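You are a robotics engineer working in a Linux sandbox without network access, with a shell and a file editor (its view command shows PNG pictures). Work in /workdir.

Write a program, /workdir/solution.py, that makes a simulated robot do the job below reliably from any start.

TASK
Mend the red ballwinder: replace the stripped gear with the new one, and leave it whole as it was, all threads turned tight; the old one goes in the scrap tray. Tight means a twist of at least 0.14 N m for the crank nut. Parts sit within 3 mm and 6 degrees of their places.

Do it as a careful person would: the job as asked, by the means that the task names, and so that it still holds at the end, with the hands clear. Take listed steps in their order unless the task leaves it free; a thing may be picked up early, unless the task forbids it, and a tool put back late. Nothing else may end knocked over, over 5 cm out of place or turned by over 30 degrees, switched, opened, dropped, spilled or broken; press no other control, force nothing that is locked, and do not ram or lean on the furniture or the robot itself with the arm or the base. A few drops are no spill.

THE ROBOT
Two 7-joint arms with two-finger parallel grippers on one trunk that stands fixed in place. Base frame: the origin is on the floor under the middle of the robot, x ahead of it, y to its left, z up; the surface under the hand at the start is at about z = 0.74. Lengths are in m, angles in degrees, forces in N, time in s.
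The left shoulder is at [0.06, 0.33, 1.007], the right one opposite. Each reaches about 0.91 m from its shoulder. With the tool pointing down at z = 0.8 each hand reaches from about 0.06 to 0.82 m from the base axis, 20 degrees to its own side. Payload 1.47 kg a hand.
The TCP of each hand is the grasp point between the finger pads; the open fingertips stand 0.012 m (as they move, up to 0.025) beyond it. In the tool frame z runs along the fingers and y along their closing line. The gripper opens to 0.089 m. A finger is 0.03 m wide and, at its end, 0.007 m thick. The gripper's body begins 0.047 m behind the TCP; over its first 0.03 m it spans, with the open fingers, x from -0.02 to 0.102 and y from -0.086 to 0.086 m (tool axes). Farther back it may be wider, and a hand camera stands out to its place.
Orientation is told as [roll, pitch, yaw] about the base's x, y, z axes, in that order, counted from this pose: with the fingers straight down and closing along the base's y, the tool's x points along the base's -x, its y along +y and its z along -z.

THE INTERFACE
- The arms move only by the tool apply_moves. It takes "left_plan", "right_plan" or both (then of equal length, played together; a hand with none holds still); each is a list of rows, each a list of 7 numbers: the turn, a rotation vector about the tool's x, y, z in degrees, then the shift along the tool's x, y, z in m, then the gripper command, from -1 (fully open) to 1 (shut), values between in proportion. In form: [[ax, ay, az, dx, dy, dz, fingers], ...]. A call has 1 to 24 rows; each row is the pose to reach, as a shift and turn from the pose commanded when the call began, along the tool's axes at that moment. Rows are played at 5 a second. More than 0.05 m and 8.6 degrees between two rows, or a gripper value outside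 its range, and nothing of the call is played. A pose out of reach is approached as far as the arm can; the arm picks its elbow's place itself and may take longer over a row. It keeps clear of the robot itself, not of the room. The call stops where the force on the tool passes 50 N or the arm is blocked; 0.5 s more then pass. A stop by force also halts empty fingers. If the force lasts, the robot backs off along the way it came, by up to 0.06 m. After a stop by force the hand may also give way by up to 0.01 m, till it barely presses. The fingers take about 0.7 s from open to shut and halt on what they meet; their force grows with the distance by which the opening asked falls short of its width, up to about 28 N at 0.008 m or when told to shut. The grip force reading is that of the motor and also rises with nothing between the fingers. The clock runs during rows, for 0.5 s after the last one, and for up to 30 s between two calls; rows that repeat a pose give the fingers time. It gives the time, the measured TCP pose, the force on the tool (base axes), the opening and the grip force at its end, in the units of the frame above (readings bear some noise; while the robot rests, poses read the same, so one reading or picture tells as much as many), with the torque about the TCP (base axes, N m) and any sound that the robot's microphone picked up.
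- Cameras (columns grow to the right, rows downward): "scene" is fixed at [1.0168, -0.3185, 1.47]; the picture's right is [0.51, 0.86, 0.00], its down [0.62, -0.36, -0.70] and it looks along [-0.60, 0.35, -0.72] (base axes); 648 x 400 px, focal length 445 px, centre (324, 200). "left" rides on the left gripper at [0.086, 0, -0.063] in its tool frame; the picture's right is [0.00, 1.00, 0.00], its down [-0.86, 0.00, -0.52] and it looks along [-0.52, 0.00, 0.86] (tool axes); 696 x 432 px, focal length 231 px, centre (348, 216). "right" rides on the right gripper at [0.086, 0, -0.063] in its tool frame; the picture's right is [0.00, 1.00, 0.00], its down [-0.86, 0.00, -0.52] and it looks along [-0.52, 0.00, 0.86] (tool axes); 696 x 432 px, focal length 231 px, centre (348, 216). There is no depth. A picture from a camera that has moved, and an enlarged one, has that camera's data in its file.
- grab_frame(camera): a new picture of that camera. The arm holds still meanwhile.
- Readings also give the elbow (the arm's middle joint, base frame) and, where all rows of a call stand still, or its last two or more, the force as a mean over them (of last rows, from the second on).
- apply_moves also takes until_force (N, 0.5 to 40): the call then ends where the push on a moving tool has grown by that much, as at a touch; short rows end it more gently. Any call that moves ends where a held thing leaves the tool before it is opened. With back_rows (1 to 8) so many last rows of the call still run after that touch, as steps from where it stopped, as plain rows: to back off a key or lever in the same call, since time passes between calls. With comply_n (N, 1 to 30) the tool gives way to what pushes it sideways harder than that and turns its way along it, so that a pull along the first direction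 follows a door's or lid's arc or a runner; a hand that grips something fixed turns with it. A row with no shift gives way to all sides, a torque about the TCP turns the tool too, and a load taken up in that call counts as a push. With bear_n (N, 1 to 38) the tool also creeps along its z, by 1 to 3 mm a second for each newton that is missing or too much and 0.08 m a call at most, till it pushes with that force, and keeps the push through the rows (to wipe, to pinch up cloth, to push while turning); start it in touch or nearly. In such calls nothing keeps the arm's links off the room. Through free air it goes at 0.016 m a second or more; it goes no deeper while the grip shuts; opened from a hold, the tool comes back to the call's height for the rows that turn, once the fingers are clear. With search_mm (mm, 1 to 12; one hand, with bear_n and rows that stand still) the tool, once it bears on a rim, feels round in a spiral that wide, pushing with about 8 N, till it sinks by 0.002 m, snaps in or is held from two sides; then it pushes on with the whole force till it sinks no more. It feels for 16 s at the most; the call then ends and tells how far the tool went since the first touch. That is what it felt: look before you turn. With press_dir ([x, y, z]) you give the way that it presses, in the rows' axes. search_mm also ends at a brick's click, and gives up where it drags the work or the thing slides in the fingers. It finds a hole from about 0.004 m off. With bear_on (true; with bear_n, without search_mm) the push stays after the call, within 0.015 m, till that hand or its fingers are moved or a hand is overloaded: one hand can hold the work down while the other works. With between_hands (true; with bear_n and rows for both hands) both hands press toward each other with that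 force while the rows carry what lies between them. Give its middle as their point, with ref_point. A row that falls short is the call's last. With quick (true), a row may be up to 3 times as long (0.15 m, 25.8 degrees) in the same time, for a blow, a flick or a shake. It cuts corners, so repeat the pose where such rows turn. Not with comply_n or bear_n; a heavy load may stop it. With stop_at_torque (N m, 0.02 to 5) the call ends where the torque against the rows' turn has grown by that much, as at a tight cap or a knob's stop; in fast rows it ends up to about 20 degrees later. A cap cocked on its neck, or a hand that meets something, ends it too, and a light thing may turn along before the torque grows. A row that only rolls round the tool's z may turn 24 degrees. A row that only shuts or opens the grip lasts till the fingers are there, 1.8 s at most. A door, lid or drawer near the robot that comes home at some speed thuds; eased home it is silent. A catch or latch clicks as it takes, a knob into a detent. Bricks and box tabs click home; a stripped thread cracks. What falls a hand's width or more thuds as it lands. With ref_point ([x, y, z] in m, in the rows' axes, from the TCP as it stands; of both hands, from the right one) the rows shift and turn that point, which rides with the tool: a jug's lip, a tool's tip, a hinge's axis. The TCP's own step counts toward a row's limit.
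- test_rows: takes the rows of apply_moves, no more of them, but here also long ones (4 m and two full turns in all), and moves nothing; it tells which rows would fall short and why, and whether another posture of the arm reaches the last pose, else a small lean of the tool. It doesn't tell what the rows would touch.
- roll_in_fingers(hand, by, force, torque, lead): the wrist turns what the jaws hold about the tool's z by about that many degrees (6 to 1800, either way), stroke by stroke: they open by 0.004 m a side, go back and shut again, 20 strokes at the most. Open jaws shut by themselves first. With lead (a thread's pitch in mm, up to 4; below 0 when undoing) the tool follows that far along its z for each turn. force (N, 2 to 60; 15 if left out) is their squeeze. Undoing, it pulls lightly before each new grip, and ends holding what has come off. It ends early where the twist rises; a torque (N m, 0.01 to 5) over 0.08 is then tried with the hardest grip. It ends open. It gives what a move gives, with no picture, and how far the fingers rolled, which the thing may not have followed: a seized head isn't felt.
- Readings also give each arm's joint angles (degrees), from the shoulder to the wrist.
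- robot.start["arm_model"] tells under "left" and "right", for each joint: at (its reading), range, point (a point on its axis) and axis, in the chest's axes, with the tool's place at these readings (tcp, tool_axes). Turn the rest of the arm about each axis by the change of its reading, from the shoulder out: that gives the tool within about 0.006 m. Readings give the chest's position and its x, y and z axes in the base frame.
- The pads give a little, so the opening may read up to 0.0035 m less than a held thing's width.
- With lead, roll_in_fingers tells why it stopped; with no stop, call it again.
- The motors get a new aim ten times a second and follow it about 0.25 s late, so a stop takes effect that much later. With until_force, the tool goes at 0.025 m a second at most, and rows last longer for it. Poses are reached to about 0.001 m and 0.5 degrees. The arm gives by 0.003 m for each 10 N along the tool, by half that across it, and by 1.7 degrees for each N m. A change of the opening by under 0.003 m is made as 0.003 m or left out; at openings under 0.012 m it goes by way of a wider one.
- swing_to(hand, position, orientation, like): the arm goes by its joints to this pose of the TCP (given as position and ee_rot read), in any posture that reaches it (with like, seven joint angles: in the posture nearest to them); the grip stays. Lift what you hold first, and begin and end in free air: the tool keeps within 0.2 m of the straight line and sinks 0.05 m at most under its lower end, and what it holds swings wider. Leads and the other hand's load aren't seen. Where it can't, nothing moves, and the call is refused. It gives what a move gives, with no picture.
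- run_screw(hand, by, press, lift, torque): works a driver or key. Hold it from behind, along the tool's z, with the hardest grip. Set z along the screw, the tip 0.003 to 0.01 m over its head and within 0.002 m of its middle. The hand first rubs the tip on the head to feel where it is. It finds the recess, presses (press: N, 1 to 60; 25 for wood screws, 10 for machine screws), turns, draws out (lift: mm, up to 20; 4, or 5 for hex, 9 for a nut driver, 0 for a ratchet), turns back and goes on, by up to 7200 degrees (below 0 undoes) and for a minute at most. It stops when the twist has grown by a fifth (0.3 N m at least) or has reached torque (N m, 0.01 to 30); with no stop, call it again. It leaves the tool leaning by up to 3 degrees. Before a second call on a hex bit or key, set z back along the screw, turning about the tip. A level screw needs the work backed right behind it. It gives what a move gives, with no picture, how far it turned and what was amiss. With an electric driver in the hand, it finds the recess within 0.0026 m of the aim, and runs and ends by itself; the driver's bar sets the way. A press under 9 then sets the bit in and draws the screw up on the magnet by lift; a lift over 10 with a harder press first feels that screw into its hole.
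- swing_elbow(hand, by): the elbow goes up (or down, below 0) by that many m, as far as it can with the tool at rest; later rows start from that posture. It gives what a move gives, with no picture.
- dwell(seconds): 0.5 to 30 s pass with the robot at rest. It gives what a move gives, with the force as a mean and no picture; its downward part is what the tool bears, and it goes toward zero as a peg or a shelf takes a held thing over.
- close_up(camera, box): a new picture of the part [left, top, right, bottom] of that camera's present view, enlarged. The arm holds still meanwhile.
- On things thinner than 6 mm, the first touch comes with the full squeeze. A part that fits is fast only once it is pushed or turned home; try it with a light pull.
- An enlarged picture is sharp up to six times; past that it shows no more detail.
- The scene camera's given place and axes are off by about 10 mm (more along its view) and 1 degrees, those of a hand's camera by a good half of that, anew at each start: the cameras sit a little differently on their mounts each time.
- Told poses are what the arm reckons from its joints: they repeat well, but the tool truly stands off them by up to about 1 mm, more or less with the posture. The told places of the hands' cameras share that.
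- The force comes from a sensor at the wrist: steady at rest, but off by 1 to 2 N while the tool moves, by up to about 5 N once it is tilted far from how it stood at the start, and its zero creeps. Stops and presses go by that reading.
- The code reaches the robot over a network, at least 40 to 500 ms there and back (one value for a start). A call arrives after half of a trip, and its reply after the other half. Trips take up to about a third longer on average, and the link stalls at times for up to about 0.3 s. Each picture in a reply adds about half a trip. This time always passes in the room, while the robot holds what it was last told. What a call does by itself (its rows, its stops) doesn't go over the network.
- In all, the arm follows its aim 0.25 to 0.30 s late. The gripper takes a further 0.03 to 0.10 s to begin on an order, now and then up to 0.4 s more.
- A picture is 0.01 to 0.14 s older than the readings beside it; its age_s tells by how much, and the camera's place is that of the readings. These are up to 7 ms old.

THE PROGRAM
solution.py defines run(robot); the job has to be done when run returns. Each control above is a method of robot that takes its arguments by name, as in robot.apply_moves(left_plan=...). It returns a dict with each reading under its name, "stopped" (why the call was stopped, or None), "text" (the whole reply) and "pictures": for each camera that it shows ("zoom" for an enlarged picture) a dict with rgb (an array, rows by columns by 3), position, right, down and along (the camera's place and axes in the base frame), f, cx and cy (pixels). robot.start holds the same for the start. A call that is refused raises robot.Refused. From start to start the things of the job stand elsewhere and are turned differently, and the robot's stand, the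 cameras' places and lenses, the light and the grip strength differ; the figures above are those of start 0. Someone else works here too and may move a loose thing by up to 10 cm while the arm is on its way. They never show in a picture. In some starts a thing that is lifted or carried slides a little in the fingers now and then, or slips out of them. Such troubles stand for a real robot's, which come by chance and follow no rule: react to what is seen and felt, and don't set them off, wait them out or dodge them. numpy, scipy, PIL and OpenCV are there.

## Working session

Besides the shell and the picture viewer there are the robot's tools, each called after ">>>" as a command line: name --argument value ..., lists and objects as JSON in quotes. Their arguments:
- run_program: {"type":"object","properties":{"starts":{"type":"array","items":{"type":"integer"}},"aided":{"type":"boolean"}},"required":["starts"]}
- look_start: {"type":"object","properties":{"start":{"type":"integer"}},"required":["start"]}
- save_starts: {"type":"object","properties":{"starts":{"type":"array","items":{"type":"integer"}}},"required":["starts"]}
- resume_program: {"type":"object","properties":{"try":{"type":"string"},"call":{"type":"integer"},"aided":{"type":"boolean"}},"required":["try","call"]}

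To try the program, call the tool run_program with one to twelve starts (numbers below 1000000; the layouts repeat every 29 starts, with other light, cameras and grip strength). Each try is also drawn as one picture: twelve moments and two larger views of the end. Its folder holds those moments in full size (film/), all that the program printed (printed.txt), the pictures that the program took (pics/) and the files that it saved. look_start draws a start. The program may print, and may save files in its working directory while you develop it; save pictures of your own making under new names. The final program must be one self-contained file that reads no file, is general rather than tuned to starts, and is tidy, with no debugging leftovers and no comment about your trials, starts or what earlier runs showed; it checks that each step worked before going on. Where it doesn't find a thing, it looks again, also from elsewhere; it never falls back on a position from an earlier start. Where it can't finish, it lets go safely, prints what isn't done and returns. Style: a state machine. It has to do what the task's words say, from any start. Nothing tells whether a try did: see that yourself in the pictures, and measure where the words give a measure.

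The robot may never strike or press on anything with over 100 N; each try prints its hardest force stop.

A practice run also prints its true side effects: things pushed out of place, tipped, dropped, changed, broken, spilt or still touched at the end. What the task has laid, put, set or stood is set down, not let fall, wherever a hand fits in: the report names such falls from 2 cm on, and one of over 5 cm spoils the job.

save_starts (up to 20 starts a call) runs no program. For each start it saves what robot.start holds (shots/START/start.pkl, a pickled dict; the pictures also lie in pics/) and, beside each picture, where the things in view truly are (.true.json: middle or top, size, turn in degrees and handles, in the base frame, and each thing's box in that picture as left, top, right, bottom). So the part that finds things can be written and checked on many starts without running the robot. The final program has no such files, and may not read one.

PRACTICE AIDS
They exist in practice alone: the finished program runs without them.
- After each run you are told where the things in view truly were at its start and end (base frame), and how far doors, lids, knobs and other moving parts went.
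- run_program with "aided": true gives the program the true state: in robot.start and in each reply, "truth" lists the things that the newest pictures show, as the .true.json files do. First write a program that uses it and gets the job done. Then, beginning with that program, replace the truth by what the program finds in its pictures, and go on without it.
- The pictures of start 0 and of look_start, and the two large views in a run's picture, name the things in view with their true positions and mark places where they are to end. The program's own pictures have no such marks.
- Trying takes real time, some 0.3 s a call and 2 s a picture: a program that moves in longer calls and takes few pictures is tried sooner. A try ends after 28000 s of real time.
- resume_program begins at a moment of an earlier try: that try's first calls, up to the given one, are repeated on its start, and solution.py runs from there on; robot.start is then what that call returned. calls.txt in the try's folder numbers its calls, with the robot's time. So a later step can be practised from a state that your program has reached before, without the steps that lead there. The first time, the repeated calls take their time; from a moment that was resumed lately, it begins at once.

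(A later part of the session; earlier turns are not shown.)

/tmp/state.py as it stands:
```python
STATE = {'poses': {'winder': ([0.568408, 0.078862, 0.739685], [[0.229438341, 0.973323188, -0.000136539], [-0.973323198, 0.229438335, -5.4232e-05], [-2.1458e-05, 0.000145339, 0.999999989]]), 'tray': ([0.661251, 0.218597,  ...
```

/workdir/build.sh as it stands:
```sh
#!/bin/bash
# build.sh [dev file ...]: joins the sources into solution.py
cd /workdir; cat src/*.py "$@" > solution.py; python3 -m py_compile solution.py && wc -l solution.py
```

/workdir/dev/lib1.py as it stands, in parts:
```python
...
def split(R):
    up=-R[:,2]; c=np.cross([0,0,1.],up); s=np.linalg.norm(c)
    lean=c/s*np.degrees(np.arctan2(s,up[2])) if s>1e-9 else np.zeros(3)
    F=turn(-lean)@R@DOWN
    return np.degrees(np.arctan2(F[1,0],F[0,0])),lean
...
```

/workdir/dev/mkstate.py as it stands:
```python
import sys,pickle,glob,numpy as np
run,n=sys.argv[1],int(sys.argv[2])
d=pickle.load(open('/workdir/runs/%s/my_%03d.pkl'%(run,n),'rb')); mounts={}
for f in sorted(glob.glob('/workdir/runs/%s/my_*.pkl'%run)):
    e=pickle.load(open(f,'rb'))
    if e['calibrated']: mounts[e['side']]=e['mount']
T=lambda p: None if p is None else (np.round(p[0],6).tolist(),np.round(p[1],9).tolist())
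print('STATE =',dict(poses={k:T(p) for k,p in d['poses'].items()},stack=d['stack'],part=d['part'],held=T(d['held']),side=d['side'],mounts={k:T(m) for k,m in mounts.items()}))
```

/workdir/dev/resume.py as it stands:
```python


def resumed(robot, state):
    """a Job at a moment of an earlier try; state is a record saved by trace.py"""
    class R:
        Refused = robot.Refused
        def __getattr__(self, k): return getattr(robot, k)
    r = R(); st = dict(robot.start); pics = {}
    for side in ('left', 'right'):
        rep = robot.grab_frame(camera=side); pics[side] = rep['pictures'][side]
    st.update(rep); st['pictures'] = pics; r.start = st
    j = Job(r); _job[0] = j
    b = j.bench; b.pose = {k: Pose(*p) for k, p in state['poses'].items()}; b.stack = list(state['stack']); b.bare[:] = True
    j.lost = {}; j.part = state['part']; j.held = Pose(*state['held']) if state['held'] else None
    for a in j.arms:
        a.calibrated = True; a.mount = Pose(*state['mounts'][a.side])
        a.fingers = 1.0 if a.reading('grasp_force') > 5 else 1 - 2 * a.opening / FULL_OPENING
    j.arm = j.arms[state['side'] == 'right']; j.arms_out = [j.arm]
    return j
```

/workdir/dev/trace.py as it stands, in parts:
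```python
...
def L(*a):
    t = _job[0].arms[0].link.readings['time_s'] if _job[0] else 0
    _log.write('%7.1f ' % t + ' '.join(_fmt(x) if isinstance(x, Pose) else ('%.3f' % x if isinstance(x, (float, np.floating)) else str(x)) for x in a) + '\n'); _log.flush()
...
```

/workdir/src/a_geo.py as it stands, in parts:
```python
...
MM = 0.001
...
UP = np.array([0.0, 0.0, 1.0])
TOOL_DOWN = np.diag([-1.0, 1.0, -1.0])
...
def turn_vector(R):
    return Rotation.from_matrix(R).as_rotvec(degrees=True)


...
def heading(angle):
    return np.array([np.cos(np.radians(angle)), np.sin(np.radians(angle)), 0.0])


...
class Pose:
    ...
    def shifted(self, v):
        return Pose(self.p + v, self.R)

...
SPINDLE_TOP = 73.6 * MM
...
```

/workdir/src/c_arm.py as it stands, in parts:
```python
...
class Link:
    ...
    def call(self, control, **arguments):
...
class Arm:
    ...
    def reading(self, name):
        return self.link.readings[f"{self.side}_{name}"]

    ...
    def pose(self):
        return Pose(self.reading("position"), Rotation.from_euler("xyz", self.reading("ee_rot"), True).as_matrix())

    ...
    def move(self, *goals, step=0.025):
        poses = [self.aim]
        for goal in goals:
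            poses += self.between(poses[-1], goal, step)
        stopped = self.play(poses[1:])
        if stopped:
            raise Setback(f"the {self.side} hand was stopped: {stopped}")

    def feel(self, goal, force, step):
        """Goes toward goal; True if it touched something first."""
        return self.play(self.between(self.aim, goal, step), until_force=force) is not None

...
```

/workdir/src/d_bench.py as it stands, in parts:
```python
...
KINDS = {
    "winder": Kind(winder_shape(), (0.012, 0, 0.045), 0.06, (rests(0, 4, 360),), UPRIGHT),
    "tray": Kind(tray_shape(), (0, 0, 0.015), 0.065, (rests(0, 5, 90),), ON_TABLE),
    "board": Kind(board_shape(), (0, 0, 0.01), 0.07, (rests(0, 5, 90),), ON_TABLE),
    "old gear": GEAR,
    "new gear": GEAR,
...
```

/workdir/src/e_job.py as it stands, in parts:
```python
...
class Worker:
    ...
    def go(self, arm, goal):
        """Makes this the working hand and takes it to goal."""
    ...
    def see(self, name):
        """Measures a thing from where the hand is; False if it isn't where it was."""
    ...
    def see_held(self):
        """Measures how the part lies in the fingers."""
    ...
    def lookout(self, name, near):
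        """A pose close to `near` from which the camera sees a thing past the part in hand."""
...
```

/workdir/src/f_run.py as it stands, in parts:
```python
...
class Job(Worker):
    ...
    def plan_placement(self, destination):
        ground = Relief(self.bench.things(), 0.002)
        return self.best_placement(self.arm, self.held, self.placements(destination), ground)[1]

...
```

```bash
cd /workdir && grep 'PROBE\|stack T\|held' runs/013_start3/my_log.txt | cut -c1-200
```

```text
  557.0    held crank [0.5 0.2 -28.0] yaw 90.9 lean (-0.2 0.2)
  559.5    stack True [568.4 79.0 739.7] yaw -76.7 lean (0.0 -0.0)
  561.2    held crank [0.3 0.1 -27.9] yaw 90.9 lean (-0.2 0.1)
  565.4 PROBE -1.500 -0.500 from [-1.4 -0.7 68.3] yaw 0.1 lean (-0.3 0.1) to [-1.5 -0.6 62.9] yaw 0.1 lean (-0.3 0.1) [-0.  -0.2  0.4]
  570.0 PROBE -1.500 0.000 from [-1.1 -0.3 67.5] yaw -0.0 lean (0.0 -0.3) to [-1.4 -0.1 63.0] yaw -0.0 lean (0.1 -0.3) [ 0.1 -0.2  0.5]
  574.5 PROBE -1.500 0.500 from [-1.4 0.2 67.4] yaw 0.1 lean (0.0 -0.3) to [-1.8 0.7 62.9] yaw 0.1 lean (0.0 -0.3) [ 0.  -0.3  0.3]
  580.2 PROBE -1.000 -1.000 from [-0.6 -1.4 67.3] yaw -0.0 lean (0.1 0.4) to [-0.4 -1.2 52.0] yaw 0.1 lean (0.1 0.4) [ 0.2 -0.6  0.5]
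  583.5    stack True [568.4 78.9 740.0] yaw -76.7 lean (0.0 -0.0)
  585.2    held crank [0.2 0.1 -27.8] yaw 90.9 lean (-0.2 0.1)
  589.3 PROBE -1.000 -0.500 from [-0.8 -0.9 67.7] yaw -0.3 lean (-0.0 -0.2) to [-1.0 -0.5 62.3] yaw -0.3 lean (-0.0 -0.2) [ 0.3 -0.4  0.1]
  593.9 PROBE -1.000 0.000 from [-1.3 -0.4 68.4] yaw 0.2 lean (-0.0 -0.2) to [-1.3 -0.1 62.8] yaw 0.2 lean (-0.0 -0.2) [ 0.  -0.4  0.5]
  598.5 PROBE -1.000 0.500 from [-0.6 0.4 68.0] yaw -0.3 lean (0.1 0.6) to [-0.2 0.1 62.0] yaw -0.3 lean (0.1 0.5) [ 0.3 -0.7  0.2]
  603.5 PROBE -1.000 1.000 from [-1.4 1.2 67.4] yaw 0.2 lean (-0.0 -0.2) to [-1.5 2.1 62.8] yaw 0.2 lean (-0.0 -0.2) [ 0.2 -0.4  0.4]
  606.1    stack True [568.3 79.1 739.7] yaw -76.7 lean (0.0 -0.0)
  607.8    held crank [0.4 0.1 -27.8] yaw 91.0 lean (-0.2 -0.2)
  612.4 PROBE -0.500 -1.500 from [-0.2 -2.1 67.7] yaw -0.2 lean (0.1 0.2) to [0.2 -1.1 55.8] yaw -0.2 lean (0.2 0.1) [ 1.   2.1 -1. ]
  617.5 PROBE -0.500 -1.000 from [-1.4 -1.8 69.3] yaw 0.3 lean (-0.2 -0.1) to [-1.2 -1.4 63.0] yaw 0.3 lean (-0.2 -0.2) [ 0.2 -0.4  0.6]
  623.3 PROBE -0.500 -0.500 from [-0.4 -0.8 68.1] yaw -0.2 lean (0.2 0.2) to [-0.1 -1.1 52.0] yaw -0.2 lean (0.1 0.2) [ 0.1 -0.4  0.6]
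  628.5 PROBE -0.500 0.000 from [-0.8 -0.1 68.1] yaw 0.3 lean (-0.2 -0.2) to [-0.9 0.0 62.8] yaw 0.3 lean (-0.3 -0.2) [ 0.2 -0.5  0.8]
  631.1    stack True [568.3 79.0 739.8] yaw -76.7 lean (0.0 -0.0)
  632.8    held crank [0.6 -0.1 -27.7] yaw 90.9 lean (0.1 0.2)
  636.9 PROBE -0.500 0.500 from [-0.7 0.2 67.9] yaw -0.2 lean (0.5 0.2) to [-0.3 -0.4 61.8] yaw -0.2 lean (0.4 0.2) [-0.1 -0.3 -0.1]
  642.0 PROBE -0.500 1.000 from [-1.4 1.8 68.9] yaw 0.1 lean (-0.3 -0.1) to [-1.3 1.8 62.9] yaw 0.1 lean (-0.3 -0.1) [ 0.1 -0.2  0.4]
  646.6 PROBE -0.500 1.500 from [-0.5 1.3 67.8] yaw 0.1 lean (0.1 0.3) to [-0.9 1.7 63.1] yaw 0.1 lean (0.1 0.2) [ 0.2 -0.4  0.6]
  652.9 PROBE 0.000 -1.500 from [0.9 -1.5 67.7] yaw 0.1 lean (0.1 0.3) to [0.4 -1.1 45.4] yaw 0.1 lean (0.1 0.2) [-0.5  0.8 -0.6]
  656.5    stack True [568.3 78.8 739.9] yaw -76.7 lean (0.0 -0.0)
  658.2    held crank [0.4 0.2 -27.8] yaw 91.0 lean (0.1 -0.1)
  663.8 PROBE 0.000 -1.000 from [0.3 -1.7 68.5] yaw -0.1 lean (-0.3 -0.4) to [0.3 -1.0 45.2] yaw -0.1 lean (-0.3 -0.4) [ 0.1 -0.3  1.1]
  670.9 PROBE 0.000 -0.500 from [-0.0 -1.1 69.1] yaw -0.1 lean (-0.3 -0.4) to [-0.1 -0.9 45.1] yaw -0.1 lean (-0.3 -0.4) [ 0.  -0.3  0.4]
  678.0 PROBE 0.000 0.000 from [0.2 -1.1 69.1] yaw -0.1 lean (-0.3 -0.4) to [-0.2 -0.5 45.1] yaw -0.1 lean (-0.3 -0.4) [ 0.2 -0.1  1.3]
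  684.9 PROBE 0.000 0.500 from [-0.3 -0.3 68.7] yaw -0.1 lean (-0.3 -0.4) to [0.2 -0.1 51.7] yaw -0.1 lean (-0.3 -0.4) [ 0.1 -0.3  0.5]
  688.0    stack True [568.4 78.9 739.6] yaw -76.7 lean (0.0 -0.0)
  689.7    held crank [0.6 0.1 -27.6] yaw 91.0 lean (0.0 -0.1)
  693.7 PROBE 0.000 1.000 from [-0.4 1.3 67.5] yaw -0.1 lean (0.1 -0.0) to [-0.3 1.5 63.1] yaw -0.1 lean (0.0 -0.0) [ 0.2 -0.5  0.5]
  698.3 PROBE 0.000 1.500 from [-0.2 1.3 68.1] yaw -0.1 lean (0.1 -0.0) to [-0.1 1.2 63.1] yaw -0.1 lean (0.0 -0.0) [ 0.3 -0.4  0.4]
  704.1 PROBE 0.500 -1.500 from [1.1 -2.0 67.8] yaw -0.1 lean (0.1 -0.0) to [0.3 -1.3 51.5] yaw -0.1 lean (0.1 -0.0) [-0.7  0.9 -0.5]
  711.1 PROBE 0.500 -1.000 from [0.8 -1.3 68.9] yaw 0.4 lean (0.1 -0.0) to [0.5 -1.2 45.4] yaw 0.4 lean (0.1 -0.0) [-0.  -0.1  0.3]
  714.6    stack True [568.4 79.0 739.6] yaw -76.6 lean (0.0 -0.0)
  716.3    held crank [0.5 0.2 -27.6] yaw 91.0 lean (-0.1 -0.3)
  721.5 PROBE 0.500 -0.500 from [1.2 -0.5 67.9] yaw -0.2 lean (-0.1 0.0) to [1.1 -0.6 51.9] yaw -0.2 lean (-0.1 0.0) [ 0.1 -0.1  0.4]
  728.4 PROBE 0.500 0.000 from [0.5 0.3 67.6] yaw -0.2 lean (-0.1 0.0) to [0.3 -0.5 45.6] yaw -0.2 lean (-0.1 0.0) [ 0.3 -0.2  0.5]
  734.0 PROBE 0.500 0.500 from [0.5 1.0 67.3] yaw 0.3 lean (0.4 0.3) to [0.1 1.9 62.8] yaw 0.3 lean (0.3 0.3) [ 0.2 -0.4  0.4]
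  738.6 PROBE 0.500 1.000 from [1.4 0.4 68.2] yaw -0.2 lean (-0.0 0.0) to [1.4 0.5 62.8] yaw -0.2 lean (-0.0 0.0) [ 0.2 -0.4  0.6]
  741.2    stack True [568.1 78.9 739.9] yaw -76.7 lean (0.0 -0.0)
  742.9    held crank [0.8 0.1 -27.7] yaw 91.1 lean (0.1 -0.5)
  747.1 PROBE 0.500 1.500 from [-0.1 1.3 68.0] yaw 0.2 lean (-0.1 -0.4) to [-0.3 1.2 62.5] yaw 0.2 lean (-0.1 -0.4) [-0.   0.   0.5]
  752.5 PROBE 1.000 -1.000 from [1.1 -1.0 68.0] yaw -0.3 lean (0.3 -0.1) to [0.7 -0.8 53.8] yaw -0.3 lean (0.3 -0.1) [-0.8  0.2 -0.3]
  757.9 PROBE 1.000 -0.500 from [1.5 -0.1 68.6] yaw 0.2 lean (-0.0 0.3) to [1.4 0.1 62.3] yaw 0.2 lean (-0.0 0.3) [ 0.2 -0.4  0.6]
  763.8 PROBE 1.000 0.000 from [1.2 -1.0 68.4] yaw -0.1 lean (-0.1 -0.1) to [0.8 -0.7 51.4] yaw -0.1 lean (-0.1 -0.1) [-0.3  0.3  0.4]
  766.9    stack True [568.3 78.8 739.8] yaw -76.7 lean (0.0 -0.0)
  768.6    held crank [0.5 -0.2 -27.0] yaw 90.0 lean (-0.4 -0.9)
  772.7 PROBE 1.000 0.500 from [1.5 0.3 68.0] yaw -0.1 lean (-0.2 -0.0) to [1.3 0.8 63.1] yaw -0.1 lean (-0.2 -0.0) [ 0.2 -0.4  0.5]
  777.5 PROBE 1.000 1.000 from [0.9 1.2 67.9] yaw -0.1 lean (0.2 0.3) to [1.2 1.4 63.3] yaw -0.1 lean (0.1 0.3) [ 0.1 -0.2  0.3]
  782.0 PROBE 1.500 -0.500 from [1.8 -0.9 67.9] yaw 0.4 lean (0.1 -0.4) to [1.6 -0.5 63.3] yaw 0.4 lean (0.1 -0.4) [ 0.2 -0.3  0.6]
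  786.6 PROBE 1.500 0.000 from [1.6 -0.2 68.5] yaw -0.2 lean (0.2 0.3) to [1.3 -0.1 63.2] yaw -0.2 lean (0.1 0.2) [ 0.2 -0.1  0.5]
  789.1    stack True [568.5 79.0 739.5] yaw -76.7 lean (0.0 -0.0)
  790.8    held crank [0.4 -0.2 -27.6] yaw 91.1 lean (-0.1 -0.9)
  795.1 PROBE 1.500 0.500 from [1.6 0.0 68.1] yaw 0.2 lean (0.0 0.0) to [1.6 0.1 63.1] yaw 0.2 lean (0.0 -0.1) [ 0.2 -0.1  0.5]
```

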